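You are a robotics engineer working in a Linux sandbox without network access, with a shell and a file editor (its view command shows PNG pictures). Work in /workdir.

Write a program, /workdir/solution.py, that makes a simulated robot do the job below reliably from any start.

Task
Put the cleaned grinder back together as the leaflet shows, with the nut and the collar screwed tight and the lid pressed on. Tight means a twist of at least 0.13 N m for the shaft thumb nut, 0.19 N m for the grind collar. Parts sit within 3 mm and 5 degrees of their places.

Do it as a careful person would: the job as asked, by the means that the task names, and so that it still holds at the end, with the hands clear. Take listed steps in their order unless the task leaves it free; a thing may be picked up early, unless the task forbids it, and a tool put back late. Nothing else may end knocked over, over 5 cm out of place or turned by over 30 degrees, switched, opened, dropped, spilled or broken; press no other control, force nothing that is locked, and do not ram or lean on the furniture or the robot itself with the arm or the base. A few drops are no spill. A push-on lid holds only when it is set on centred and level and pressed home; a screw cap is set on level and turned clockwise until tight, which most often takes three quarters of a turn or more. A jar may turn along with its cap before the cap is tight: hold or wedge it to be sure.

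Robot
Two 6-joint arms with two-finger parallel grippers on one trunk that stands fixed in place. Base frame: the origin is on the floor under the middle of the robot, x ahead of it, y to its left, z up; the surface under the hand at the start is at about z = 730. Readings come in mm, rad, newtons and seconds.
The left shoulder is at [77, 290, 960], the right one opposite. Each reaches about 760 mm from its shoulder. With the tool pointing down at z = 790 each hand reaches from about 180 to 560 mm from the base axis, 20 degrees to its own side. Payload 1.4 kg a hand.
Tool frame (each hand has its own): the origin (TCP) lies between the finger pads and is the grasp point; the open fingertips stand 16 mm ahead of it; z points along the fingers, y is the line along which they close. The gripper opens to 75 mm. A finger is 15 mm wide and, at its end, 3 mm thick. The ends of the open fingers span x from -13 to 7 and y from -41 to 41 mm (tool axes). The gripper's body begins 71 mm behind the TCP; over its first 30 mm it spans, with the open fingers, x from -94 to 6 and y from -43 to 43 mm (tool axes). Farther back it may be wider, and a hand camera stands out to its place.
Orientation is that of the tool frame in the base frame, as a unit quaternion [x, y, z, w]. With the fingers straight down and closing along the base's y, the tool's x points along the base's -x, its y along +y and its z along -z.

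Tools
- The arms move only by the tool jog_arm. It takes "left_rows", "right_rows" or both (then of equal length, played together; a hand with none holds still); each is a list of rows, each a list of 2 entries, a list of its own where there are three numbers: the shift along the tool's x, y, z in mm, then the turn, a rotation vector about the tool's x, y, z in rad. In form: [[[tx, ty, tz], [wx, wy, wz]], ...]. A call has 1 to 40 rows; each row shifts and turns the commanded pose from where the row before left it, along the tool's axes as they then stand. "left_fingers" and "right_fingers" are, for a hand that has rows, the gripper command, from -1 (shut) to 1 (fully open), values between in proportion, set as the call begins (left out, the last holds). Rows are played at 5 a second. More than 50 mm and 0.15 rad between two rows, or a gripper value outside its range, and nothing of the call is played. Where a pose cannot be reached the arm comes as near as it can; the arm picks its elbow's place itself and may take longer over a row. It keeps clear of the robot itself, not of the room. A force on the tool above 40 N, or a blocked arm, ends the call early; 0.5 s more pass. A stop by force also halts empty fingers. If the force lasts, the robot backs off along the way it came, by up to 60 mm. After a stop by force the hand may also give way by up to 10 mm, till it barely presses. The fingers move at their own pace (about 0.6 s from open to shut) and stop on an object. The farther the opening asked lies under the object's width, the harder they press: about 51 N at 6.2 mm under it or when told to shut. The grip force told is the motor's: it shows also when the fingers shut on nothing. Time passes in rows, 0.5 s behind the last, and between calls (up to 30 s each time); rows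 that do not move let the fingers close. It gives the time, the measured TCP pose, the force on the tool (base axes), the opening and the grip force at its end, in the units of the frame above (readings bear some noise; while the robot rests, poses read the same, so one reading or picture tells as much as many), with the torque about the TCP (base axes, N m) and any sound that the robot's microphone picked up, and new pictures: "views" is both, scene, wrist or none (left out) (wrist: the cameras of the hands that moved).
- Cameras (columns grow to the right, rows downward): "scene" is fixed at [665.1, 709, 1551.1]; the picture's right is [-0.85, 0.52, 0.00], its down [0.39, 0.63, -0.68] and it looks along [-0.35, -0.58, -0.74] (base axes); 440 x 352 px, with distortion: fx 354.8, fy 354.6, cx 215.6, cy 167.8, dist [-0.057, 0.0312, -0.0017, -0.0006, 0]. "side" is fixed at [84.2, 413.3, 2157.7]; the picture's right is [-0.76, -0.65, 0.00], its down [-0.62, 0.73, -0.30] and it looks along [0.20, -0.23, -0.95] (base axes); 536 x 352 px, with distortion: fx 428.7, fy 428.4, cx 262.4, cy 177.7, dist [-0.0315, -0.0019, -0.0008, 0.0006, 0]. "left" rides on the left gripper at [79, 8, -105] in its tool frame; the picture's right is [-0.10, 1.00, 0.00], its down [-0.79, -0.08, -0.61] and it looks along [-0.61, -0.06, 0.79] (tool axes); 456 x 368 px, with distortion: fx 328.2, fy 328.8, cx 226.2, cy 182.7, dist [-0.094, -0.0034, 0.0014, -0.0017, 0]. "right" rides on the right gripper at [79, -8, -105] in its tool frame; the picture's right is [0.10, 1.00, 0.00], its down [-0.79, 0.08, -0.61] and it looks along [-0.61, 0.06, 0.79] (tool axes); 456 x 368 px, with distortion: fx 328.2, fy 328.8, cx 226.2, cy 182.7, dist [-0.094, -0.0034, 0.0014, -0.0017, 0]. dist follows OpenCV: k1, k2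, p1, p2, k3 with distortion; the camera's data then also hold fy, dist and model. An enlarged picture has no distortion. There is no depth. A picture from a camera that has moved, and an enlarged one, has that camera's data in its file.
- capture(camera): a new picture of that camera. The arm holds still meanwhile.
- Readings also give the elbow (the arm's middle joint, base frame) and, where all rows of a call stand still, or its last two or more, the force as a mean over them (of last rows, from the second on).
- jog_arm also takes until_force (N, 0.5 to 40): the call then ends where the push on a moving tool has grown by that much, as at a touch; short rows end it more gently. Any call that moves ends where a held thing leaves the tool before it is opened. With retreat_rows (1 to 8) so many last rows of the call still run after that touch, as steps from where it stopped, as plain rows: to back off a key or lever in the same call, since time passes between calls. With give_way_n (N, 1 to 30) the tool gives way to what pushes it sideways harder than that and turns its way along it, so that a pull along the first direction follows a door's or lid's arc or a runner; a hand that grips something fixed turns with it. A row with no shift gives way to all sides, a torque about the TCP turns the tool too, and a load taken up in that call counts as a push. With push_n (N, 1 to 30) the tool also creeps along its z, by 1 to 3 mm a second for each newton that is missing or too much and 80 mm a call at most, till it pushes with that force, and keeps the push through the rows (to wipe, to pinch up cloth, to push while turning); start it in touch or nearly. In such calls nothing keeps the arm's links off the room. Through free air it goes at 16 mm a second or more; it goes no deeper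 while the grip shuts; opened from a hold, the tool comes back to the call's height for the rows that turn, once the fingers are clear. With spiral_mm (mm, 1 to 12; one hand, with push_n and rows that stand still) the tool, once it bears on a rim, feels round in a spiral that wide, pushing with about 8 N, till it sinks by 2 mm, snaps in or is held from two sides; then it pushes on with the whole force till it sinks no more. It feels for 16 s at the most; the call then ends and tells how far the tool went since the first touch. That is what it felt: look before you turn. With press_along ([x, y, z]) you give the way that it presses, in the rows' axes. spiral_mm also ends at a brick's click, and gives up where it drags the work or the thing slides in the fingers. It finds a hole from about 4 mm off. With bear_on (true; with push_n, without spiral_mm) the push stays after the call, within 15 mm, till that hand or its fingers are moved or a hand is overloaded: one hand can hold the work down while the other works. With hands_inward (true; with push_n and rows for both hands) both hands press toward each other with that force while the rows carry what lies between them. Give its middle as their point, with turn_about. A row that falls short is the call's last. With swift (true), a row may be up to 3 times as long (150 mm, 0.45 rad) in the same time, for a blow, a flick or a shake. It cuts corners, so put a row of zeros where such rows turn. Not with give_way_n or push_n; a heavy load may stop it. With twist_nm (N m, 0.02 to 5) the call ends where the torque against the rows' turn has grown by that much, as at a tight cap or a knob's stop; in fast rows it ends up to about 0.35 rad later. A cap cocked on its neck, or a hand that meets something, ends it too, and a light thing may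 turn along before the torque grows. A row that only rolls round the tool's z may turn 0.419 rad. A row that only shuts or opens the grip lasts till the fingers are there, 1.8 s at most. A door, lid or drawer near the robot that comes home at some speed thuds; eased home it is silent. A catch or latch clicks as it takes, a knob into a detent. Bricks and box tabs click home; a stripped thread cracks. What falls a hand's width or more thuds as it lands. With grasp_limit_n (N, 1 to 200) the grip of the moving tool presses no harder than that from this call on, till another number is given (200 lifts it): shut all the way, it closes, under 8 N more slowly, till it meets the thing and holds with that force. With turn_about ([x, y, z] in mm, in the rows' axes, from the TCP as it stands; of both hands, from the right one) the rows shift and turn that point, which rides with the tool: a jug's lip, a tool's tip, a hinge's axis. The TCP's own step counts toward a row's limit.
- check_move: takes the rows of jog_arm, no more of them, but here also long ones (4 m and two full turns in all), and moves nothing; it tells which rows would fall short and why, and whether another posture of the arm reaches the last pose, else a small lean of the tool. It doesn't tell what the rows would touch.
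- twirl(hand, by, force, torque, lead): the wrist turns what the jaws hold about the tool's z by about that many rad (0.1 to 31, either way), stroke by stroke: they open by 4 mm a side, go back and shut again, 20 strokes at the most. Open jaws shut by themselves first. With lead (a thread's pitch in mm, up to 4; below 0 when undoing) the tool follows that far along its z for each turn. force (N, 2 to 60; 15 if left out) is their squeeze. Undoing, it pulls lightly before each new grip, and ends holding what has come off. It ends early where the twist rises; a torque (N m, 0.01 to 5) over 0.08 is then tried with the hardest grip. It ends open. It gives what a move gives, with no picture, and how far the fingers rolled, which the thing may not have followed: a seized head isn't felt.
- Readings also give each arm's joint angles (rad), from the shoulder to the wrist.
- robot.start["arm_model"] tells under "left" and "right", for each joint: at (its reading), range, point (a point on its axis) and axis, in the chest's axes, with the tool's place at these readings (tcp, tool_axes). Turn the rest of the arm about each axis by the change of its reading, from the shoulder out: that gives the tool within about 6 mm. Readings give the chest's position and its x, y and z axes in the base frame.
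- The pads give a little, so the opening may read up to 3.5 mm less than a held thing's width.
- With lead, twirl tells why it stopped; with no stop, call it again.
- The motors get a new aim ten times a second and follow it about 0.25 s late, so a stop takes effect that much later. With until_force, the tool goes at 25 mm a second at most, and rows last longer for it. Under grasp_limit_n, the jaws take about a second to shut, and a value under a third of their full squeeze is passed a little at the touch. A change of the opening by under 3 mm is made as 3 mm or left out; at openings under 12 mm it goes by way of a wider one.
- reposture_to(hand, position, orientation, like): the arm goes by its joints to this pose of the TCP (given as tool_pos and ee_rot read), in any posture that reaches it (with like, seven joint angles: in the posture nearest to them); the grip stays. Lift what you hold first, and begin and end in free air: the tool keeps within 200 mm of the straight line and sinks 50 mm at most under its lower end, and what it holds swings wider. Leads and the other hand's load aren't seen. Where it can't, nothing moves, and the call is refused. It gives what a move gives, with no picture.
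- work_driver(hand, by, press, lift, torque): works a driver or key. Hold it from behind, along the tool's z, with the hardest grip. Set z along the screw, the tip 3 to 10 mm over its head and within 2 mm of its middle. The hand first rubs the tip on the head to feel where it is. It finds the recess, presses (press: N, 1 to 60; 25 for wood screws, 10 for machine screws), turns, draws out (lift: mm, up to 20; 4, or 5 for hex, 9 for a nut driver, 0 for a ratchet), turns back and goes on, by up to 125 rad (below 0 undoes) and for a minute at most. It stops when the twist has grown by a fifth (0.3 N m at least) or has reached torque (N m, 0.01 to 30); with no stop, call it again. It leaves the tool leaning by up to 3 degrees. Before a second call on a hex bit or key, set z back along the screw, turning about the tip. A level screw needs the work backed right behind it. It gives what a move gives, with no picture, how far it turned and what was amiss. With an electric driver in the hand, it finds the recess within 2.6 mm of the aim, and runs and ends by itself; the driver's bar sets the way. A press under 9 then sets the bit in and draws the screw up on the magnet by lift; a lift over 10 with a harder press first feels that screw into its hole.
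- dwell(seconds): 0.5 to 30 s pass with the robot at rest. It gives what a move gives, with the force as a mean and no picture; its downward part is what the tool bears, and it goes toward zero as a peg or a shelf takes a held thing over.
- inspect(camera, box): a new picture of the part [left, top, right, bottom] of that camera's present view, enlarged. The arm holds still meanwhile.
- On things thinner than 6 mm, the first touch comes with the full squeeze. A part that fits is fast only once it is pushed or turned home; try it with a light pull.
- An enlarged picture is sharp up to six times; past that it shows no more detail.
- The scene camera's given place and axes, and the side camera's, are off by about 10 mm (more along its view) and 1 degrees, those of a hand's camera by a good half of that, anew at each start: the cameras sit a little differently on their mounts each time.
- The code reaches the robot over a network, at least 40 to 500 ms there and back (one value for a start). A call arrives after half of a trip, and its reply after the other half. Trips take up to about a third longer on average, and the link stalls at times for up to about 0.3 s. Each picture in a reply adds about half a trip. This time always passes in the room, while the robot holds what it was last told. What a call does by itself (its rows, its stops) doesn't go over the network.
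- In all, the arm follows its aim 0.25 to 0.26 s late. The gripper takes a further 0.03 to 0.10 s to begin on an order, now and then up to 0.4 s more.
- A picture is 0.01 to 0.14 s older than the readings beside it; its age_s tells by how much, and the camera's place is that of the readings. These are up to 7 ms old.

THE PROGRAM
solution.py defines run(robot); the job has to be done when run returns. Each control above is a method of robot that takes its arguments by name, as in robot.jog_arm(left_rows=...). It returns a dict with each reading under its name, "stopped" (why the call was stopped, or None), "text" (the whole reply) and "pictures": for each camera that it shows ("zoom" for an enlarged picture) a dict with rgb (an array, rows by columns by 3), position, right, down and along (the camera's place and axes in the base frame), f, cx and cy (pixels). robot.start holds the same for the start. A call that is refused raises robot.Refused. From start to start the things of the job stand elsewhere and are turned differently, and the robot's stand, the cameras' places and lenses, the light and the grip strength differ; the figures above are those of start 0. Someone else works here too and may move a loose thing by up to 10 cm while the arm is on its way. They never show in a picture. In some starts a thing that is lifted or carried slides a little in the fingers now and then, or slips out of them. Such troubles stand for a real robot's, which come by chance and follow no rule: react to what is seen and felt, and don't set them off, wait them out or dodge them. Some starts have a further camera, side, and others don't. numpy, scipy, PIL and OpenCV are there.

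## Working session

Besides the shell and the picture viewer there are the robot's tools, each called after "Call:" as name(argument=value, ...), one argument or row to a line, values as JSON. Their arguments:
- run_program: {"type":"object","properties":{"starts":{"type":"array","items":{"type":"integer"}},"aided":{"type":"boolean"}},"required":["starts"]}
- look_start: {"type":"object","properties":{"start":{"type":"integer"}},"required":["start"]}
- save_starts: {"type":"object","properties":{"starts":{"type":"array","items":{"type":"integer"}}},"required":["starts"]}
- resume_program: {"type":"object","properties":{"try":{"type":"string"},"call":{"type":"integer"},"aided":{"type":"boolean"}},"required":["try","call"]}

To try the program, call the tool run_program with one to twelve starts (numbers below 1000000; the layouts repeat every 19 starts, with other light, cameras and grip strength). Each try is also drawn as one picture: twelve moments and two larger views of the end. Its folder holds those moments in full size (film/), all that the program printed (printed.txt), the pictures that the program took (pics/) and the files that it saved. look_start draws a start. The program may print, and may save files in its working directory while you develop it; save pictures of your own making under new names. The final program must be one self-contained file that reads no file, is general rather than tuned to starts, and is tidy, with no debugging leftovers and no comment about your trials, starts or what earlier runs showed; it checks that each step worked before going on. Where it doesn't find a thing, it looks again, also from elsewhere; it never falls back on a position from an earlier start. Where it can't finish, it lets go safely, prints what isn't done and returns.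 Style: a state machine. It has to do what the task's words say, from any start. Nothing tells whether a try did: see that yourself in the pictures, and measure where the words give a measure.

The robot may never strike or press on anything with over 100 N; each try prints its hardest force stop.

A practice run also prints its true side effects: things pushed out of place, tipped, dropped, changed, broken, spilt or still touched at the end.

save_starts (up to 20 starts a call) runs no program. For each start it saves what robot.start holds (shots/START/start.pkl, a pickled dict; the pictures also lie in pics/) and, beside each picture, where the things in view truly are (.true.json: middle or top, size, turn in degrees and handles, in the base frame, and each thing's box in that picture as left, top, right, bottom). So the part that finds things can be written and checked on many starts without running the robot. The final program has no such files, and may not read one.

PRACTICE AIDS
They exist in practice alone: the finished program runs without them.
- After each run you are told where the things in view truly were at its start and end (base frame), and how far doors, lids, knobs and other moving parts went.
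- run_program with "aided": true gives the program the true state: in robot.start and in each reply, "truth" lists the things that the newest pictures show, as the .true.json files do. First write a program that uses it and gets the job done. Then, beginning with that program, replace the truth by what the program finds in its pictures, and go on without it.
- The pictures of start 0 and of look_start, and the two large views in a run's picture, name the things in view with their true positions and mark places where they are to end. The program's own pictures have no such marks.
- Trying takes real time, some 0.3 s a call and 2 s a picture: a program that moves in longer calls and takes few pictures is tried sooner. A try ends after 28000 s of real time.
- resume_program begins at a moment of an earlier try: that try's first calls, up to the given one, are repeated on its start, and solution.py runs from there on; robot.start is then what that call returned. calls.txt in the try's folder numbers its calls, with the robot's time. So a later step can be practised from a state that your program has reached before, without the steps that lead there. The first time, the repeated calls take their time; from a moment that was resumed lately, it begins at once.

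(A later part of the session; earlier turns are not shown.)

Call:
run_program(
  starts=[25,28,38,39,40,45,31,34,36,37],
  aided=true,
)

```text
start 25: the program ran to its end; ended at 469 s after 326 calls; force stops 0; side effects: none; picture: runs/050_start25/film.png
truly, at the start (base frame, mm): blue grinder body middle [536.0, -187.0, 822.0], turned -54.0 degrees; catch cup middle [344.0, 59.0, 769.0], turned 174.0 degrees; grinder chute middle [236.0, -113.0, 750.0], turned -88.0 degrees; brass sweeper middle [287.0, 251.0, 746.0], turned -81.0 degrees; cone burr middle [232.0, 196.0, 745.0], turned -6.0 degrees; white spacer middle [380.0, 270.0, 750.0], turned -90.0 degrees; carrier spring middle [446.0, 70.0, 747.0], turned 45.0 degrees; carrier spring middle [304.0, 124.0, 747.0], turned -141.0 degrees; carrier spring middle [358.0, 0.0, 747.0], turned 41.0 degrees; red burr carrier middle [410.0, 166.0, 752.0], turned -18.0 degrees; ring burr middle [529.0, 235.0, 751.0], turned 44.0 degrees; orange bean guard middle [282.0, -363.0, 755.0], turned -144.0 degrees; blue hopper middle [349.0, -457.0, 758.0], turned -18.0 degrees; rubber bellows middle [458.0, -341.0, 759.0], turned 171.0 degrees; shaft thumb nut middle [287.0, 396.0, 736.0], turned -26.0 degrees; grind collar middle [358.0, -198.0, 762.0], turned -76.0 degrees
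truly, at the end (base frame, mm): blue grinder body middle [536.0, -187.0, 822.0], turned -54.0 degrees; catch cup middle [493.0, -218.0, 792.0], turned 163.0 degrees; grinder chute middle [511.0, -205.0, 846.0], turned -54.0 degrees; brass sweeper middle [570.0, -162.0, 869.0], turned -144.0 degrees; cone burr middle [571.0, -162.0, 883.0], turned -149.0 degrees; white spacer middle [571.0, -162.0, 894.0], turned -128.0 degrees; carrier spring middle [446.0, 70.0, 747.0], turned 45.0 degrees; carrier spring middle [304.0, 124.0, 747.0], turned -141.0 degrees; carrier spring middle [358.0, 0.0, 747.0], turned 41.0 degrees; red burr carrier middle [410.0, 166.0, 752.0], turned -18.0 degrees; ring burr middle [529.0, 235.0, 751.0], turned 44.0 degrees; orange bean guard middle [282.0, -363.0, 755.0], turned -144.0 degrees; blue hopper middle [349.0, -457.0, 758.0], turned -18.0 degrees; rubber bellows middle [458.0, -341.0, 759.0], turned 171.0 degrees; shaft thumb nut middle [287.0, 396.0, 736.0], turned -26.0 degrees; grind collar middle [358.0, -198.0, 762.0], turned -76.0 degrees
! nut: <lambda>() got an unexpected keyword argument 'ask' [c264 t372 r581]
! nut: <lambda>() got an unexpected keyword argument 'ask' [c266 t376 r583]
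! nut: <lambda>() got an unexpected keyword argument 'ask' [c268 t379 r584]
! nut: <lambda>() got an unexpected keyword argument 'ask' [c270 t382 r586]
! nut: <lambda>() got an unexpected keyword argument 'ask' [c272 t385 r588]
! nut: <lambda>() got an unexpected keyword argument 'ask' [c274 t388 r590]
! nut: <lambda>() got an unexpected keyword argument 'ask' [c276 t391 r592]
! nut: <lambda>() got an unexpected keyword argument 'ask' [c278 t394 r594]
! nut: <lambda>() got an unexpected keyword argument 'ask' [c280 t397 r596]
! nut: <lambda>() got an unexpected keyword argument 'ask' [c282 t400 r598]
! nut: <lambda>() got an unexpected keyword argument 'ask' [c284 t403 r600]
! nut: <lambda>() got an unexpected keyword argument 'ask' [c286 t406 r602]
! nut: <lambda>() got an unexpected keyword argument 'ask' [c288 t409 r603]
! nut: <lambda>() got an unexpected keyword argument 'ask' [c290 t412 r605]
! nut: <lambda>() got an unexpected keyword argument 'ask' [c292 t415 r607]
! nut: <lambda>() got an unexpected keyword argument 'ask' [c294 t418 r609]
! nut: <lambda>() got an unexpected keyword argument 'ask' [c296 t422 r611]
! nut: <lambda>() got an unexpected keyword argument 'ask' [c298 t425 r613]
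! nut: <lambda>() got an unexpected keyword argument 'ask' [c300 t428 r615]
! nut: <lambda>() got an unexpected keyword argument 'ask' [c302 t431 r617]
! nut: <lambda>() got an unexpected keyword argument 'ask' [c304 t434 r619]
! nut: <lambda>() got an unexpected keyword argument 'ask' [c306 t437 r620]
! nut: <lambda>() got an unexpected keyword argument 'ask' [c308 t440 r622]
! nut: <lambda>() got an unexpected keyword argument 'ask' [c310 t443 r624]
! nut: <lambda>() got an unexpected keyword argument 'ask' [c312 t446 r626]
! nut: <lambda>() got an unexpected keyword argument 'ask' [c314 t449 r628]
! nut: <lambda>() got an unexpected keyword argument 'ask' [c316 t452 r631]
! nut: <lambda>() got an unexpected keyword argument 'ask' [c318 t455 r633]
! nut: <lambda>() got an unexpected keyword argument 'ask' [c320 t458 r635]
! nut: <lambda>() got an unexpected keyword argument 'ask' [c322 t462 r637]
! nut: <lambda>() got an unexpected keyword argument 'ask' [c324 t465 r639]
give_up 5 [c324 t465 r639]
finish 5 [c324 t465 r639]
[c326 t469 r641]

start 28: the program ran to its end; ended at 1287 s after 917 calls; force stops 0; side effects: gr bellows is still touched; picture: runs/050_start28/film.png
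truly, at the start (base frame, mm): blue grinder body middle [427.0, -105.0, 827.0], turned -90.0 degrees; catch cup middle [373.0, 54.0, 769.0], turned 101.0 degrees; grinder chute middle [277.0, 129.0, 755.0], turned 22.0 degrees; brass sweeper middle [317.0, 382.0, 736.0], turned -91.0 degrees; cone burr middle [270.0, 322.0, 738.0], turned 90.0 degrees; white spacer middle [430.0, 270.0, 750.0], turned -90.0 degrees; carrier spring middle [486.0, 38.0, 747.0], turned 138.0 degrees; carrier spring middle [443.0, -19.0, 747.0], turned 92.0 degrees; carrier spring middle [395.0, 128.0, 747.0], turned -54.0 degrees; red burr carrier middle [501.0, 134.0, 752.0], turned 65.0 degrees; ring burr middle [275.0, 185.0, 747.0], turned 178.0 degrees; orange bean guard middle [564.0, -485.0, 755.0], turned 152.0 degrees; blue hopper middle [331.0, -398.0, 758.0], turned -61.0 degrees; rubber bellows middle [618.0, -252.0, 757.0], turned -179.0 degrees; shaft thumb nut middle [296.0, 278.0, 746.0], turned 81.0 degrees; grind collar middle [365.0, -255.0, 762.0], turned -90.0 degrees
truly, at the end (base frame, mm): blue grinder body middle [427.0, -104.0, 827.0], turned -90.0 degrees; catch cup middle [375.0, -104.0, 793.0], turned 52.0 degrees; grinder chute middle [394.0, -104.0, 848.0], turned -90.0 degrees; brass sweeper middle [465.0, -104.0, 876.0], turned -166.0 degrees; cone burr middle [465.0, -104.0, 890.0], turned 104.0 degrees; white spacer middle [465.0, -105.0, 901.0], turned -137.0 degrees; carrier spring middle [448.0, -134.0, 877.0], turned 162.0 degrees; carrier spring middle [500.0, -104.0, 877.0], turned -158.0 degrees; carrier spring middle [447.0, -74.0, 877.0], turned -78.0 degrees; red burr carrier middle [462.0, -100.0, 888.0], turned 29.0 degrees; ring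 burr middle [465.0, -104.0, 894.0], turned 118.0 degrees; orange bean guard middle [465.0, -104.0, 924.0], turned -166.0 degrees; blue hopper middle [465.0, -104.0, 937.0], turned -14.0 degrees; rubber bellows middle [351.0, -447.0, 968.0], turned 141.0 degrees; shaft thumb nut middle [465.0, -104.0, 909.0], turned 23.0 degrees; grind collar middle [465.0, -104.0, 905.0], turned -79.0 degrees
! ring: no clear way for the right arm [c586 t865 r1459]
! bellows: the bellows is not where it was [c847 t1197 r2043]
! bellows: the right arm was stopped: stopped in row 12 (right hand): the arm was blocked; the comman [c884 t1241 r2083]
! bellows: <lambda>() got an unexpected keyword argument 'ask' [c886 t1244 r2085]
! bellows: <lambda>() got an unexpected keyword argument 'ask' [c888 t1246 r2087]
! bellows: <lambda>() got an unexpected keyword argument 'ask' [c890 t1249 r2089]
! bellows: <lambda>() got an unexpected keyword argument 'ask' [c892 t1251 r2091]
! bellows: <lambda>() got an unexpected keyword argument 'ask' [c894 t1254 r2094]
! bellows: <lambda>() got an unexpected keyword argument 'ask' [c896 t1256 r2096]
! bellows: <lambda>() got an unexpected keyword argument 'ask' [c898 t1259 r2098]
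! bellows: <lambda>() got an unexpected keyword argument 'ask' [c900 t1261 r2100]
! bellows: <lambda>() got an unexpected keyword argument 'ask' [c902 t1264 r2103]
! bellows: <lambda>() got an unexpected keyword argument 'ask' [c904 t1266 r2105]
! bellows: <lambda>() got an unexpected keyword argument 'ask' [c906 t1269 r2107]
! bellows: <lambda>() got an unexpected keyword argument 'ask' [c908 t1272 r2110]
! bellows: <lambda>() got an unexpected keyword argument 'ask' [c910 t1274 r2112]
! bellows: <lambda>() got an unexpected keyword argument 'ask' [c912 t1277 r2115]
! bellows: <lambda>() got an unexpected keyword argument 'ask' [c914 t1279 r2117]
give_up 14 [c914 t1279 r2117]
finish 14 [c914 t1279 r2117]
[c917 t1287 r2123]

start 38: the program ran to its end; ended at 1469 s after 956 calls; force stops 0; side effects: none; picture: runs/050_start38/film.png
truly, at the start (base frame, mm): blue grinder body middle [488.0, 5.0, 827.0], turned 82.0 degrees; catch cup middle [401.0, 115.0, 769.0], turned -82.0 degrees; grinder chute middle [319.0, 210.0, 757.0], turned -172.0 degrees; brass sweeper middle [320.0, 375.0, 746.0], turned 147.0 degrees; cone burr middle [455.0, 465.0, 738.0], turned -162.0 degrees; white spacer middle [414.0, 368.0, 750.0], turned -89.0 degrees; carrier spring middle [436.0, 204.0, 747.0], turned 21.0 degrees; carrier spring middle [381.0, 213.0, 747.0], turned 127.0 degrees; carrier spring middle [420.0, 168.0, 747.0], turned 62.0 degrees; red burr carrier middle [509.0, 194.0, 752.0], turned -105.0 degrees; ring burr middle [599.0, 362.0, 750.0], turned 119.0 degrees; orange bean guard middle [535.0, -393.0, 755.0], turned -7.0 degrees; blue hopper middle [407.0, -345.0, 758.0], turned 101.0 degrees; rubber bellows middle [596.0, -112.0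, 759.0], turned -8.0 degrees; shaft thumb nut middle [499.0, 344.0, 746.0], turned -7.0 degrees; grind collar middle [379.0, -141.0, 762.0], turned 137.0 degrees
truly, at the end (base frame, mm): blue grinder body middle [488.0, 5.0, 827.0], turned 82.0 degrees; catch cup middle [538.0, -1.0, 793.0], turned -94.0 degrees; grinder chute middle [520.0, 0.0, 848.0], turned 82.0 degrees; brass sweeper middle [449.0, 11.0, 876.0], turned 82.0 degrees; cone burr middle [449.0, 10.0, 890.0], turned 141.0 degrees; white spacer middle [449.0, 11.0, 901.0], turned -145.0 degrees; carrier spring middle [462.0, -22.0, 877.0], turned 5.0 degrees; carrier spring middle [471.0, 37.0, 877.0], turned 126.0 degrees; carrier spring middle [415.0, 15.0, 877.0], turned 71.0 degrees; red burr carrier middle [452.0, 5.0, 888.0], turned -157.0 degrees; ring burr middle [450.0, 10.0, 894.0], turned 67.0 degrees; orange bean guard middle [449.0, 10.0, 924.0], turned 38.0 degrees; blue hopper middle [450.0, 11.0, 937.0], turned 161.0 degrees; rubber bellows middle [449.0, 12.0, 968.0], turned 17.0 degrees; shaft thumb nut middle [450.0, 10.0, 909.0], turned -67.0 degrees; grind collar middle [450.0, 10.0, 905.0], turned 152.0 degrees
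! spring: the spring is not where it was [c484 t763 r1146]
PULL hand 3.1 bellows 3.0
finish 16 [c955 t1466 r2385]
[c956 t1469 r2387]

start 39: the program ran to its end; ended at 304 s after 131 calls; force stops 0; side effects: gr cup is still touched; picture: runs/050_start39/film.png
truly, at the start (base frame, mm): blue grinder body middle [506.0, -80.0, 827.0], turned 85.0 degrees; catch cup middle [453.0, 53.0, 769.0], turned -115.0 degrees; grinder chute middle [649.0, 15.0, 757.0], turned -4.0 degrees; brass sweeper middle [427.0, 218.0, 746.0], turned -147.0 degrees; cone burr middle [379.0, 394.0, 738.0], turned -122.0 degrees; white spacer middle [477.0, 319.0, 750.0], turned -90.0 degrees; carrier spring middle [550.0, 28.0, 747.0], turned 59.0 degrees; carrier spring middle [520.0, 150.0, 747.0], turned 94.0 degrees; carrier spring middle [555.0, 172.0, 747.0], turned 82.0 degrees; red burr carrier middle [598.0, 114.0, 752.0], turned -90.0 degrees; ring burr middle [629.0, 206.0, 751.0], turned 149.0 degrees; orange bean guard middle [327.0, -365.0, 752.0], turned -28.0 degrees; blue hopper middle [496.0, -428.0, 758.0], turned 83.0 degrees; rubber bellows middle [639.0, -256.0, 759.0], turned -32.0 degrees; shaft thumb nut middle [537.0, 375.0, 736.0], turned -30.0 degrees; grind collar middle [498.0, -232.0, 762.0], turned 31.0 degrees
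truly, at the end (base frame, mm): blue grinder body middle [506.0, -80.0, 827.0], turned 85.0 degrees; catch cup middle [363.0, -430.0, 967.0], turned 175.0 degrees; grinder chute middle [649.0, 15.0, 757.0], turned -4.0 degrees; brass sweeper middle [427.0, 218.0, 746.0], turned -147.0 degrees; cone burr middle [379.0, 394.0, 738.0], turned -122.0 degrees; white spacer middle [477.0, 319.0, 750.0], turned -90.0 degrees; carrier spring middle [550.0, 28.0, 747.0], turned 59.0 degrees; carrier spring middle [520.0, 150.0, 747.0], turned 94.0 degrees; red burr carrier middle [598.0, 114.0, 752.0], turned -90.0 degrees; ring burr middle [629.0, 206.0, 751.0], turned 149.0 degrees; orange bean guard middle [327.0, -365.0, 752.0], turned -28.0 degrees; blue hopper middle [496.0, -428.0, 758.0], turned 83.0 degrees; rubber bellows middle [639.0, -256.0, 759.0], turned -32.0 degrees; shaft thumb nut middle [537.0, 375.0, 736.0], turned -30.0 degrees; grind collar middle [498.0, -232.0, 762.0], turned 31.0 degrees; walnut bellows lid middle [588.0, -408.0, 749.0], turned 148.0 degrees
! cup: the cup cannot be seated as it is held [c96 t239 r559]
! cup: <lambda>() got an unexpected keyword argument 'ask' [c99 t245 r566]
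! cup: <lambda>() got an unexpected keyword argument 'ask' [c101 t249 r570]
! cup: <lambda>() got an unexpected keyword argument 'ask' [c103 t252 r575]
! cup: <lambda>() got an unexpected keyword argument 'ask' [c105 t255 r579]
! cup: <lambda>() got an unexpected keyword argument 'ask' [c107 t259 r583]
! cup: <lambda>() got an unexpected keyword argument 'ask' [c109 t262 r586]
! cup: <lambda>() got an unexpected keyword argument 'ask' [c111 t265 r591]
! cup: <lambda>() got an unexpected keyword argument 'ask' [c113 t269 r595]
! cup: <lambda>() got an unexpected keyword argument 'ask' [c115 t272 r599]
! cup: <lambda>() got an unexpected keyword argument 'ask' [c117 t275 r603]
! cup: <lambda>() got an unexpected keyword argument 'ask' [c119 t279 r607]
! cup: <lambda>() got an unexpected keyword argument 'ask' [c121 t282 r611]
! cup: <lambda>() got an unexpected keyword argument 'ask' [c123 t286 r615]
! cup: <lambda>() got an unexpected keyword argument 'ask' [c125 t289 r619]
! cup: <lambda>() got an unexpected keyword argument 'ask' [c127 t292 r623]
give_up 0 [c127 t292 r623]
finish 0 [c127 t292 r623]
[c131 t304 r635]

start 40: the program ran to its end; ended at 245 s after 159 calls; force stops 0; side effects: none; picture: runs/050_start40/film.png
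truly, at the start (base frame, mm): blue grinder body middle [336.0, -18.0, 822.0], turned -105.0 degrees; catch cup middle [499.0, 49.0, 769.0], turned -75.0 degrees; grinder chute middle [257.0, 111.0, 741.0], turned -151.0 degrees; brass sweeper middle [609.0, 326.0, 746.0], turned 51.0 degrees; cone burr middle [598.0, 236.0, 748.0], turned -168.0 degrees; white spacer middle [430.0, 370.0, 750.0], turned -90.0 degrees; carrier spring middle [426.0, 240.0, 747.0], turned 47.0 degrees; carrier spring middle [488.0, 166.0, 747.0], turned -54.0 degrees; carrier spring middle [435.0, 164.0, 747.0], turned -15.0 degrees; red burr carrier middle [550.0, 165.0, 752.0], turned -90.0 degrees; ring burr middle [482.0, 381.0, 751.0], turned 176.0 degrees; orange bean guard middle [603.0, -283.0, 755.0], turned -24.0 degrees; blue hopper middle [324.0, -309.0, 758.0], turned -168.0 degrees; rubber bellows middle [479.0, -175.0, 759.0], turned 61.0 degrees; shaft thumb nut middle [547.0, 401.0, 746.0], turned -128.0 degrees; grind collar middle [365.0, -155.0, 762.0], turned -90.0 degrees
truly, at the end (base frame, mm): blue grinder body middle [336.0, -18.0, 822.0], turned -105.0 degrees; catch cup middle [288.0, -5.0, 785.0], turned -65.0 degrees; grinder chute middle [257.0, 111.0, 741.0], turned -151.0 degrees; brass sweeper middle [609.0, 326.0, 746.0], turned 51.0 degrees; cone burr middle [598.0, 236.0, 748.0], turned -168.0 degrees; white spacer middle [430.0, 370.0, 750.0], turned -90.0 degrees; carrier spring middle [426.0, 240.0, 747.0], turned 47.0 degrees; carrier spring middle [488.0, 166.0, 747.0], turned -54.0 degrees; carrier spring middle [435.0, 164.0, 747.0], turned -15.0 degrees; red burr carrier middle [550.0, 165.0, 752.0], turned -90.0 degrees; ring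 burr middle [482.0, 381.0, 751.0], turned 176.0 degrees; orange bean guard middle [603.0, -283.0, 755.0], turned -24.0 degrees; blue hopper middle [324.0, -309.0, 758.0], turned -168.0 degrees; rubber bellows middle [479.0, -175.0, 759.0], turned 61.0 degrees; shaft thumb nut middle [547.0, 401.0, 746.0], turned -128.0 degrees; grind collar middle [365.0, -155.0, 762.0], turned -90.0 degrees
! chute: <lambda>() got an unexpected keyword argument 'ask' [c95 t127 r331]
! chute: <lambda>() got an unexpected keyword argument 'ask' [c97 t134 r337]
! chute: <lambda>() got an unexpected keyword argument 'ask' [c99 t138 r341]
! chute: <lambda>() got an unexpected keyword argument 'ask' [c101 t141 r345]
! chute: <lambda>() got an unexpected keyword argument 'ask' [c103 t145 r348]
! chute: <lambda>() got an unexpected keyword argument 'ask' [c105 t148 r352]
! chute: <lambda>() got an unexpected keyword argument 'ask' [c107 t151 r356]
! chute: <lambda>() got an unexpected keyword argument 'ask' [c109 t155 r360]
! chute: <lambda>() got an unexpected keyword argument 'ask' [c111 t158 r363]
! chute: <lambda>() got an unexpected keyword argument 'ask' [c113 t162 r368]
! chute: <lambda>() got an unexpected keyword argument 'ask' [c115 t165 r372]
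! chute: <lambda>() got an unexpected keyword argument 'ask' [c117 t168 r376]
! chute: <lambda>() got an unexpected keyword argument 'ask' [c119 t172 r381]
! chute: <lambda>() got an unexpected keyword argument 'ask' [c121 t176 r385]
! chute: <lambda>() got an unexpected keyword argument 'ask' [c123 t179 r389]
! chute: <lambda>() got an unexpected keyword argument 'ask' [c125 t182 r392]
! chute: <lambda>() got an unexpected keyword argument 'ask' [c127 t186 r395]
! chute: <lambda>() got an unexpected keyword argument 'ask' [c129 t190 r398]
! chute: <lambda>() got an unexpected keyword argument 'ask' [c131 t193 r401]
! chute: <lambda>() got an unexpected keyword argument 'ask' [c133 t196 r404]
! chute: <lambda>() got an unexpected keyword argument 'ask' [c135 t200 r410]
! chute: <lambda>() got an unexpected keyword argument 'ask' [c137 t204 r415]
! chute: <lambda>() got an unexpected keyword argument 'ask' [c139 t207 r420]
! chute: <lambda>() got an unexpected keyword argument 'ask' [c141 t211 r425]
! chute: <lambda>() got an unexpected keyword argument 'ask' [c143 t214 r429]
! chute: <lambda>() got an unexpected keyword argument 'ask' [c145 t218 r432]
! chute: <lambda>() got an unexpected keyword argument 'ask' [c147 t221 r435]
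! chute: <lambda>() got an unexpected keyword argument 'ask' [c149 t224 r438]
! chute: <lambda>() got an unexpected keyword argument 'ask' [c151 t228 r442]
! chute: <lambda>() got an unexpected keyword argument 'ask' [c153 t231 r445]
! chute: <lambda>() got an unexpected keyword argument 'ask' [c155 t235 r451]
give_up 1 [c155 t235 r451]
finish 1 [c155 t235 r451]
[c159 t245 r457]

start 45: the program ran to its end; ended at 1184 s after 700 calls; force stops 0; side effects: gr spring2 is still touched; picture: runs/050_start45/film.png
truly, at the start (base frame, mm): blue grinder body middle [313.0, -20.0, 827.0], turned -91.0 degrees; catch cup middle [318.0, 86.0, 769.0], turned -47.0 degrees; grinder chute middle [207.0, 203.0, 757.0], turned 138.0 degrees; brass sweeper middle [211.0, 424.0, 736.0], turned 117.0 degrees; cone burr middle [363.0, 276.0, 748.0], turned -31.0 degrees; white spacer middle [325.0, 355.0, 750.0], turned -91.0 degrees; carrier spring middle [417.0, 77.0, 747.0], turned -23.0 degrees; carrier spring middle [279.0, 237.0, 747.0], turned 149.0 degrees; carrier spring middle [391.0, 110.0, 747.0], turned 26.0 degrees; red burr carrier middle [349.0, 179.0, 752.0], turned -88.0 degrees; ring burr middle [349.0, 426.0, 741.0], turned -57.0 degrees; orange bean guard middle [182.0, -314.0, 755.0], turned -90.0 degrees; blue hopper middle [266.0, -391.0, 758.0], turned 19.0 degrees; rubber bellows middle [419.0, -241.0, 759.0], turned -74.0 degrees; shaft thumb nut middle [422.0, 291.0, 746.0], turned -173.0 degrees; grind collar middle [280.0, -165.0, 762.0], turned 176.0 degrees
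truly, at the end (base frame, mm): blue grinder body middle [313.0, -20.0, 827.0], turned -91.0 degrees; catch cup middle [261.0, -19.0, 793.0], turned -113.0 degrees; grinder chute middle [280.0, -19.0, 848.0], turned -91.0 degrees; brass sweeper middle [351.0, -20.0, 876.0], turned 103.0 degrees; cone burr middle [351.0, -20.0, 890.0], turned -78.0 degrees; white spacer middle [351.0, -21.0, 901.0], turned -151.0 degrees; carrier spring middle [335.0, 10.0, 877.0], turned 20.0 degrees; carrier spring middle [386.0, -22.0, 877.0], turned 162.0 degrees; carrier spring middle [362.0, 426.0, 973.0], turned 68.0 degrees; red burr carrier middle [349.0, 179.0, 752.0], turned -88.0 degrees; ring burr middle [349.0, 426.0, 741.0], turned -57.0 degrees; orange bean guard middle [182.0, -314.0, 755.0], turned -90.0 degrees; blue hopper middle [266.0, -391.0, 758.0], turned 19.0 degrees; rubber bellows middle [420.0, -241.0, 759.0], turned -74.0 degrees; shaft thumb nut middle [351.0, -21.0, 909.0], turned 128.0 degrees; grind collar middle [280.0, -165.0, 762.0], turned 176.0 degrees
! spring: the spring does not go in [c665 t1106 r2064]
! spring: <lambda>() got an unexpected keyword argument 'ask' [c668 t1111 r2069]
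! spring: <lambda>() got an unexpected keyword argument 'ask' [c670 t1115 r2073]
! spring: <lambda>() got an unexpected keyword argument 'ask' [c672 t1119 r2078]
! spring: <lambda>() got an unexpected keyword argument 'ask' [c674 t1124 r2083]
! spring: <lambda>() got an unexpected keyword argument 'ask' [c676 t1128 r2088]
! spring: <lambda>() got an unexpected keyword argument 'ask' [c678 t1132 r2092]
! spring: <lambda>() got an unexpected keyword argument 'ask' [c680 t1137 r2097]
! spring: <lambda>() got an unexpected keyword argument 'ask' [c682 t1141 r2101]
! spring: <lambda>() got an unexpected keyword argument 'ask' [c684 t1146 r2106]
! spring: <lambda>() got an unexpected keyword argument 'ask' [c686 t1150 r2111]
! spring: <lambda>() got an unexpected keyword argument 'ask' [c688 t1154 r2116]
! spring: <lambda>() got an unexpected keyword argument 'ask' [c690 t1158 r2121]
! spring: <lambda>() got an unexpected keyword argument 'ask' [c692 t1163 r2126]
! spring: <lambda>() got an unexpected keyword argument 'ask' [c694 t1167 r2131]
! spring: <lambda>() got an unexpected keyword argument 'ask' [c696 t1172 r2136]
give_up 8 [c696 t1172 r2136]
finish 8 [c696 t1172 r2138]
[c700 t1184 r2147]

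start 31: the program ran to its end; ended at 342 s after 195 calls; force stops 0; side effects: none; picture: runs/050_start31/film.png
truly, at the start (base frame, mm): blue grinder body middle [282.0, -138.0, 827.0], turned 86.0 degrees; catch cup middle [332.0, 129.0, 769.0], turned 171.0 degrees; grinder chute middle [178.0, -26.0, 741.0], turned -30.0 degrees; brass sweeper middle [426.0, 234.0, 746.0], turned 159.0 degrees; cone burr middle [337.0, 191.0, 748.0], turned -176.0 degrees; white spacer middle [336.0, 267.0, 750.0], turned -90.0 degrees; carrier spring middle [306.0, 38.0, 747.0], turned 119.0 degrees; carrier spring middle [408.0, -20.0, 747.0], turned -32.0 degrees; carrier spring middle [294.0, 76.0, 747.0], turned 162.0 degrees; red burr carrier middle [452.0, 78.0, 752.0], turned -54.0 degrees; ring burr middle [381.0, 323.0, 748.0], turned 98.0 degrees; orange bean guard middle [186.0, -364.0, 752.0], turned 139.0 degrees; blue hopper middle [314.0, -540.0, 755.0], turned -31.0 degrees; rubber bellows middle [486.0, -256.0, 759.0], turned 64.0 degrees; shaft thumb nut middle [200.0, 197.0, 746.0], turned 97.0 degrees; grind collar middle [272.0, -258.0, 762.0], turned -90.0 degrees
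truly, at the end (base frame, mm): blue grinder body middle [282.0, -138.0, 827.0], turned 86.0 degrees; catch cup middle [332.0, -141.0, 793.0], turned 139.0 degrees; grinder chute middle [178.0, -26.0, 741.0], turned -30.0 degrees; brass sweeper middle [426.0, 234.0, 746.0], turned 159.0 degrees; cone burr middle [337.0, 191.0, 748.0], turned -176.0 degrees; white spacer middle [336.0, 267.0, 750.0], turned -90.0 degrees; carrier spring middle [306.0, 38.0, 747.0], turned 119.0 degrees; carrier spring middle [408.0, -20.0, 747.0], turned -32.0 degrees; carrier spring middle [294.0, 76.0, 747.0], turned 162.0 degrees; red burr carrier middle [452.0, 78.0, 752.0], turned -54.0 degrees; ring burr middle [381.0, 323.0, 748.0], turned 98.0 degrees; orange bean guard middle [186.0, -364.0, 752.0], turned 139.0 degrees; blue hopper middle [314.0, -540.0, 755.0], turned -31.0 degrees; rubber bellows middle [486.0, -256.0, 759.0], turned 64.0 degrees; shaft thumb nut middle [200.0, 197.0, 746.0], turned 97.0 degrees; grind collar middle [272.0, -258.0, 762.0], turned -90.0 degrees
! chute: <lambda>() got an unexpected keyword argument 'ask' [c131 t198 r431]
! chute: <lambda>() got an unexpected keyword argument 'ask' [c133 t206 r439]
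! chute: <lambda>() got an unexpected keyword argument 'ask' [c135 t210 r445]
! chute: <lambda>() got an unexpected keyword argument 'ask' [c137 t215 r449]
! chute: <lambda>() got an unexpected keyword argument 'ask' [c139 t219 r455]
! chute: <lambda>() got an unexpected keyword argument 'ask' [c141 t223 r462]
! chute: <lambda>() got an unexpected keyword argument 'ask' [c143 t227 r468]
! chute: <lambda>() got an unexpected keyword argument 'ask' [c145 t232 r473]
! chute: <lambda>() got an unexpected keyword argument 'ask' [c147 t236 r477]
! chute: <lambda>() got an unexpected keyword argument 'ask' [c149 t240 r481]
! chute: <lambda>() got an unexpected keyword argument 'ask' [c151 t245 r485]
! chute: <lambda>() got an unexpected keyword argument 'ask' [c153 t249 r491]
! chute: <lambda>() got an unexpected keyword argument 'ask' [c155 t253 r496]
! chute: <lambda>() got an unexpected keyword argument 'ask' [c157 t258 r500]
! chute: <lambda>() got an unexpected keyword argument 'ask' [c159 t262 r504]
! chute: <lambda>() got an unexpected keyword argument 'ask' [c161 t266 r510]
! chute: <lambda>() got an unexpected keyword argument 'ask' [c163 t271 r514]
! chute: <lambda>() got an unexpected keyword argument 'ask' [c165 t275 r518]
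! chute: <lambda>() got an unexpected keyword argument 'ask' [c167 t279 r523]
! chute: <lambda>() got an unexpected keyword argument 'ask' [c169 t283 r526]
! chute: <lambda>() got an unexpected keyword argument 'ask' [c171 t288 r530]
! chute: <lambda>() got an unexpected keyword argument 'ask' [c173 t292 r534]
! chute: <lambda>() got an unexpected keyword argument 'ask' [c175 t296 r538]
! chute: <lambda>() got an unexpected keyword argument 'ask' [c177 t301 r543]
! chute: <lambda>() got an unexpected keyword argument 'ask' [c179 t305 r547]
! chute: <lambda>() got an unexpected keyword argument 'ask' [c181 t309 r553]
! chute: <lambda>() got an unexpected keyword argument 'ask' [c183 t314 r557]
! chute: <lambda>() got an unexpected keyword argument 'ask' [c185 t318 r560]
! chute: <lambda>() got an unexpected keyword argument 'ask' [c187 t322 r564]
! chute: <lambda>() got an unexpected keyword argument 'ask' [c189 t326 r568]
! chute: <lambda>() got an unexpected keyword argument 'ask' [c191 t331 r572]
give_up 1 [c191 t331 r572]
finish 1 [c191 t331 r572]
[c195 t342 r577]

start 34: the program ran to its end; ended at 1253 s after 891 calls; force stops 0; side effects: none; picture: runs/050_start34/film.png
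truly, at the start (base frame, mm): blue grinder body middle [434.0, 98.0, 827.0], turned -89.0 degrees; catch cup middle [359.0, 355.0, 769.0], turned -44.0 degrees; grinder chute middle [299.0, 52.0, 750.0], turned -84.0 degrees; brass sweeper middle [285.0, 439.0, 744.0], turned -174.0 degrees; cone burr middle [275.0, 355.0, 738.0], turned 60.0 degrees; white spacer middle [429.0, 473.0, 750.0], turned -89.0 degrees; carrier spring middle [496.0, 268.0, 747.0], turned 79.0 degrees; carrier spring middle [481.0, 215.0, 747.0], turned -180.0 degrees; carrier spring middle [479.0, 190.0, 747.0], turned -32.0 degrees; red burr carrier middle [390.0, 227.0, 752.0], turned -24.0 degrees; ring burr middle [497.0, 431.0, 751.0], turned 117.0 degrees; orange bean guard middle [516.0, -300.0, 755.0], turned -75.0 degrees; blue hopper middle [320.0, -244.0, 758.0], turned 104.0 degrees; rubber bellows middle [571.0, -100.0, 759.0], turned 13.0 degrees; shaft thumb nut middle [347.0, 499.0, 746.0], turned 65.0 degrees; grind collar middle [410.0, -90.0, 762.0], turned -3.0 degrees
truly, at the end (base frame, mm): blue grinder body middle [434.0, 97.0, 827.0], turned -89.0 degrees; catch cup middle [383.0, 96.0, 793.0], turned -65.0 degrees; grinder chute middle [401.0, 97.0, 848.0], turned -89.0 degrees; brass sweeper middle [471.0, 99.0, 876.0], turned 31.0 degrees; cone burr middle [471.0, 98.0, 890.0], turned -75.0 degrees; white spacer middle [472.0, 99.0, 901.0], turned -151.0 degrees; carrier spring middle [454.0, 127.0, 877.0], turned 101.0 degrees; carrier spring middle [507.0, 99.0, 877.0], turned 76.0 degrees; carrier spring middle [455.0, 68.0, 877.0], turned -31.0 degrees; red burr carrier middle [476.0, 98.0, 888.0], turned -89.0 degrees; ring burr middle [470.0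, 99.0, 894.0], turned 70.0 degrees; blue hopper middle [471.0, 98.0, 937.0], turned 148.0 degrees; rubber bellows middle [470.0, 99.0, 968.0], turned 38.0 degrees; shaft thumb nut middle [472.0, 98.0, 909.0], turned -27.0 degrees; grind collar middle [472.0, 98.0, 905.0], turned -15.0 degrees; walnut bellows lid middle [470.0, 98.0, 993.0], turned -167.0 degrees
! carrier: the carrier is not where it was [c526 t746 r1141]
PULL hand 3.5 bellows 5.0
finish 16 [c888 t1246 r2025]
[c891 t1253 r2028]

start 36: the program ran to its end; ended at 259 s after 165 calls; force stops 0; side effects: none; picture: runs/050_start36/film.png
truly, at the start (base frame, mm): blue grinder body middle [488.0, -37.0, 827.0], turned -122.0 degrees; catch cup middle [322.0, 85.0, 769.0], turned 72.0 degrees; grinder chute middle [218.0, 66.0, 755.0], turned 37.0 degrees; brass sweeper middle [241.0, 283.0, 746.0], turned 46.0 degrees; cone burr middle [273.0, 431.0, 744.0], turned 136.0 degrees; white spacer middle [370.0, 374.0, 750.0], turned -90.0 degrees; carrier spring middle [478.0, 98.0, 747.0], turned 102.0 degrees; carrier spring middle [449.0, 69.0, 747.0], turned 99.0 degrees; carrier spring middle [331.0, 203.0, 747.0], turned -156.0 degrees; red burr carrier middle [492.0, 170.0, 752.0], turned -90.0 degrees; ring burr middle [512.0, 259.0, 751.0], turned 165.0 degrees; orange bean guard middle [322.0, -285.0, 755.0], turned 116.0 degrees; blue hopper middle [416.0, -393.0, 758.0], turned -117.0 degrees; rubber bellows middle [417.0, -227.0, 759.0], turned -111.0 degrees; shaft thumb nut middle [429.0, 342.0, 746.0], turned -120.0 degrees; grind collar middle [309.0, -152.0, 762.0], turned -90.0 degrees
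truly, at the end (base frame, mm): blue grinder body middle [488.0, -37.0, 827.0], turned -122.0 degrees; catch cup middle [440.0, -13.0, 797.0], turned 72.0 degrees; grinder chute middle [218.0, 66.0, 755.0], turned 37.0 degrees; brass sweeper middle [241.0, 283.0, 746.0], turned 46.0 degrees; cone burr middle [273.0, 431.0, 744.0], turned 136.0 degrees; white spacer middle [370.0, 374.0, 750.0], turned -90.0 degrees; carrier spring middle [478.0, 98.0, 747.0], turned 102.0 degrees; carrier spring middle [449.0, 69.0, 747.0], turned 99.0 degrees; carrier spring middle [331.0, 203.0, 747.0], turned -156.0 degrees; red burr carrier middle [492.0, 170.0, 752.0], turned -90.0 degrees; ring burr middle [512.0, 259.0, 751.0], turned 165.0 degrees; orange bean guard middle [322.0, -285.0, 755.0], turned 116.0 degrees; blue hopper middle [416.0, -393.0, 758.0], turned -117.0 degrees; rubber bellows middle [417.0, -227.0, 759.0], turned -111.0 degrees; shaft thumb nut middle [429.0, 342.0, 746.0], turned -120.0 degrees; grind collar middle [309.0, -152.0, 762.0], turned -90.0 degrees
! chute: <lambda>() got an unexpected keyword argument 'ask' [c101 t131 r353]
! chute: <lambda>() got an unexpected keyword argument 'ask' [c103 t138 r358]
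! chute: <lambda>() got an unexpected keyword argument 'ask' [c105 t142 r364]
! chute: <lambda>() got an unexpected keyword argument 'ask' [c107 t145 r370]
! chute: <lambda>() got an unexpected keyword argument 'ask' [c109 t149 r375]
! chute: <lambda>() got an unexpected keyword argument 'ask' [c111 t153 r380]
! chute: <lambda>() got an unexpected keyword argument 'ask' [c113 t157 r384]
! chute: <lambda>() got an unexpected keyword argument 'ask' [c115 t161 r389]
! chute: <lambda>() got an unexpected keyword argument 'ask' [c117 t165 r395]
! chute: <lambda>() got an unexpected keyword argument 'ask' [c119 t169 r400]
! chute: <lambda>() got an unexpected keyword argument 'ask' [c121 t173 r404]
! chute: <lambda>() got an unexpected keyword argument 'ask' [c123 t177 r407]
! chute: <lambda>() got an unexpected keyword argument 'ask' [c125 t180 r410]
! chute: <lambda>() got an unexpected keyword argument 'ask' [c127 t184 r414]
! chute: <lambda>() got an unexpected keyword argument 'ask' [c129 t188 r418]
! chute: <lambda>() got an unexpected keyword argument 'ask' [c131 t192 r424]
! chute: <lambda>() got an unexpected keyword argument 'ask' [c133 t196 r430]
! chute: <lambda>() got an unexpected keyword argument 'ask' [c135 t200 r434]
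! chute: <lambda>() got an unexpected keyword argument 'ask' [c137 t204 r440]
! chute: <lambda>() got an unexpected keyword argument 'ask' [c139 t208 r444]
! chute: <lambda>() got an unexpected keyword argument 'ask' [c141 t211 r448]
! chute: <lambda>() got an unexpected keyword argument 'ask' [c143 t215 r451]
! chute: <lambda>() got an unexpected keyword argument 'ask' [c145 t219 r456]
! chute: <lambda>() got an unexpected keyword argument 'ask' [c147 t222 r462]
! chute: <lambda>() got an unexpected keyword argument 'ask' [c149 t226 r466]
! chute: <lambda>() got an unexpected keyword argument 'ask' [c151 t230 r470]
! chute: <lambda>() got an unexpected keyword argument 'ask' [c153 t234 r473]
! chute: <lambda>() got an unexpected keyword argument 'ask' [c155 t238 r476]
! chute: <lambda>() got an unexpected keyword argument 'ask' [c157 t242 r479]
! chute: <lambda>() got an unexpected keyword argument 'ask' [c159 t245 r482]
! chute: <lambda>() got an unexpected keyword argument 'ask' [c161 t249 r487]
give_up 1 [c161 t249 r487]
finish 1 [c161 t249 r487]
[c165 t259 r492]

start 37: the program ran to its end; ended at 1511 s after 965 calls; force stops 0; side effects: none; picture: runs/050_start37/film.png
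truly, at the start (base frame, mm): blue grinder body middle [377.0, -5.0, 827.0], turned -90.0 degrees; catch cup middle [314.0, 145.0, 769.0], turned 92.0 degrees; grinder chute middle [295.0, 231.0, 757.0], turned -6.0 degrees; brass sweeper middle [366.0, 495.0, 736.0], turned -62.0 degrees; cone burr middle [228.0, 294.0, 744.0], turned 107.0 degrees; white spacer middle [380.0, 370.0, 750.0], turned -90.0 degrees; carrier spring middle [387.0, 260.0, 747.0], turned -58.0 degrees; carrier spring middle [414.0, 128.0, 747.0], turned -78.0 degrees; carrier spring middle [485.0, 99.0, 747.0], turned 159.0 degrees; red burr carrier middle [486.0, 198.0, 752.0], turned 162.0 degrees; ring burr middle [439.0, 425.0, 748.0], turned 91.0 degrees; orange bean guard middle [248.0, -428.0, 751.0], turned -97.0 degrees; blue hopper middle [226.0, -281.0, 754.0], turned 116.0 degrees; rubber bellows middle [516.0, -181.0, 759.0], turned -25.0 degrees; shaft thumb nut middle [293.0, 510.0, 736.0], turned 131.0 degrees; grind collar middle [315.0, -155.0, 762.0], turned -90.0 degrees
truly, at the end (base frame, mm): blue grinder body middle [377.0, -5.0, 827.0], turned -90.0 degrees; catch cup middle [325.0, -5.0, 793.0], turned 33.0 degrees; grinder chute middle [344.0, -5.0, 848.0], turned -90.0 degrees; brass sweeper middle [414.0, -5.0, 876.0], turned -119.0 degrees; white spacer middle [415.0, -5.0, 901.0], turned -151.0 degrees; carrier spring middle [398.0, -35.0, 877.0], turned -64.0 degrees; carrier spring middle [398.0, 25.0, 877.0], turned -78.0 degrees; carrier spring middle [450.0, -6.0, 877.0], turned 67.0 degrees; red burr carrier middle [413.0, -10.0, 888.0], turned 148.0 degrees; ring burr middle [416.0, -5.0, 894.0], turned -34.0 degrees; orange bean guard middle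 [414.0, -5.0, 924.0], turned 8.0 degrees; blue hopper middle [414.0, -5.0, 937.0], turned 35.0 degrees; rubber bellows middle [414.0, -4.0, 968.0], turned -17.0 degrees; shaft thumb nut middle [415.0, -5.0, 909.0], turned 29.0 degrees; grind collar middle [415.0, -5.0, 905.0], turned -83.0 degrees; walnut bellows lid middle [414.0, -4.0, 993.0], turned 115.0 degrees
PULL hand 3.6 bellows 4.0
finish 16 [c964 t1508 r2642]
[c965 t1511 r2644]
```

```bash
cd /workdir && grep -n "ask" src/*.py | head -20; grep -n -A12 "unexpected keyword" runs/050_start40/dbg.txt | head -30
```

```text
src/i_plan.py:266:        onward, askew = self.families(part, self.to_seat(part)), (0,) if part.kind == "chute" else range(-2, 3)
src/i_plan.py:271:            good = {i + k for up in stages for i in holds.usable(up) for k in askew}
src/i_plan.py:276:        """The destination of a part that is set down for a better grasp, askew by one of so many degrees.
src/i_plan.py:293:            grasp = self.plan_grasp(part, frames[i], self.arms, onwards[i], ask=False)
src/i_plan.py:337:    def permitted(self, room, goal, ask):
src/i_plan.py:338:        """Whether the hand may come down to a pose.  Near its stand that takes asking the robot itself."""
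src/i_plan.py:340:        return min(map(room.from_robot, path)) > 22 or ask and "robot's body" not in room.arm.objection(path)
src/i_plan.py:342:    def plan_grasp(self, part, frame, arms, onward, holds=None, ask=True):
src/i_plan.py:363:                        and self.permitted(rooms[k], goal, ask)):
src/i_skills.py:228:        """Lay a held part on a free place of the board; it is let go askew if the hand has no room otherwise."""
src/j_fasten.py:141:        A stop takes the force away before it can be read; the arm was then held up against all that was asked of it.
src/k_find.py:128:        wood = [ndimage.label(ndimage.binary_opening(mask, iterations=3))[0].astype(np.int16) for mask in wood]
src/k_find.py:143:            mask = ndimage.binary_fill_holes(np.isin(patches, np.setdiff1d(patches[inner[:, 1], inner[:, 0]], 0)))
src/k_find.py:145:            sketch.tone = cv2.GaussianBlur(np.dstack([mask] * 3) * np.float32(100), (0, 0), 1)
70:! chute: <lambda>() got an unexpected keyword argument 'ask' [c95 t127 r331]
71-  File "solution.py", line 1868, in destination
72-    total = totals[i] + further(i - back[i])
73-                        ~~~~~~~^^^^^^^^^^^^^
74-  File "solution.py", line 1855, in further
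75-    grasp = self.plan_grasp(part, frames[i], self.arms, onwards[i], ask=False)
76-  File "solution.py", line 3069, in g
77-    t = time.process_time(); r = f(self, *a, **k); x = show(self, r, time.process_time() - t, *a, **k)
78-                                                       ~~~~^^^^^^^^^^^^^^^^^^^^^^^^^^^^^^^^^^^^^^^^^^^
79-
80-SETBACK 1 call 95
81:Setback: <lambda>() got an unexpected keyword argument 'ask'.
82-== recover chute [c95 t127 r331]
83-== fetch chute [c97 t134 r334]
84-   plan_grasp 0.3s None
85-   stages {(0.4, 0.0, 0.9): 0.0, (1, 0, 0): 0.0, (0, 1, 0): 30.0, (0, -1, 0): 0.0, (0, 0, -1): 15.0} 0.4s
86:! chute: <lambda>() got an unexpected keyword argument 'ask' [c97 t134 r337]
87-  File "solution.py", line 1868, in destination
88-    total = totals[i] + further(i - back[i])
89-                        ~~~~~~~^^^^^^^^^^^^^
90-  File "solution.py", line 1855, in further
91-    grasp = self.plan_grasp(part, frames[i], self.arms, onwards[i], ask=False)
92-  File "solution.py", line 3069, in g
93-    t = time.process_time(); r = f(self, *a, **k); x = show(self, r, time.process_time() - t, *a, **k)
94-                                                       ~~~~^^^^^^^^^^^^^^^^^^^^^^^^^^^^^^^^^^^^^^^^^^^
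95-
96-SETBACK 2 call 97
97:Setback: <lambda>() got an unexpected keyword argument 'ask'.
98-== recover chute [c97 t134 r337]
99-== fetch chute [c99 t138 r339]
```

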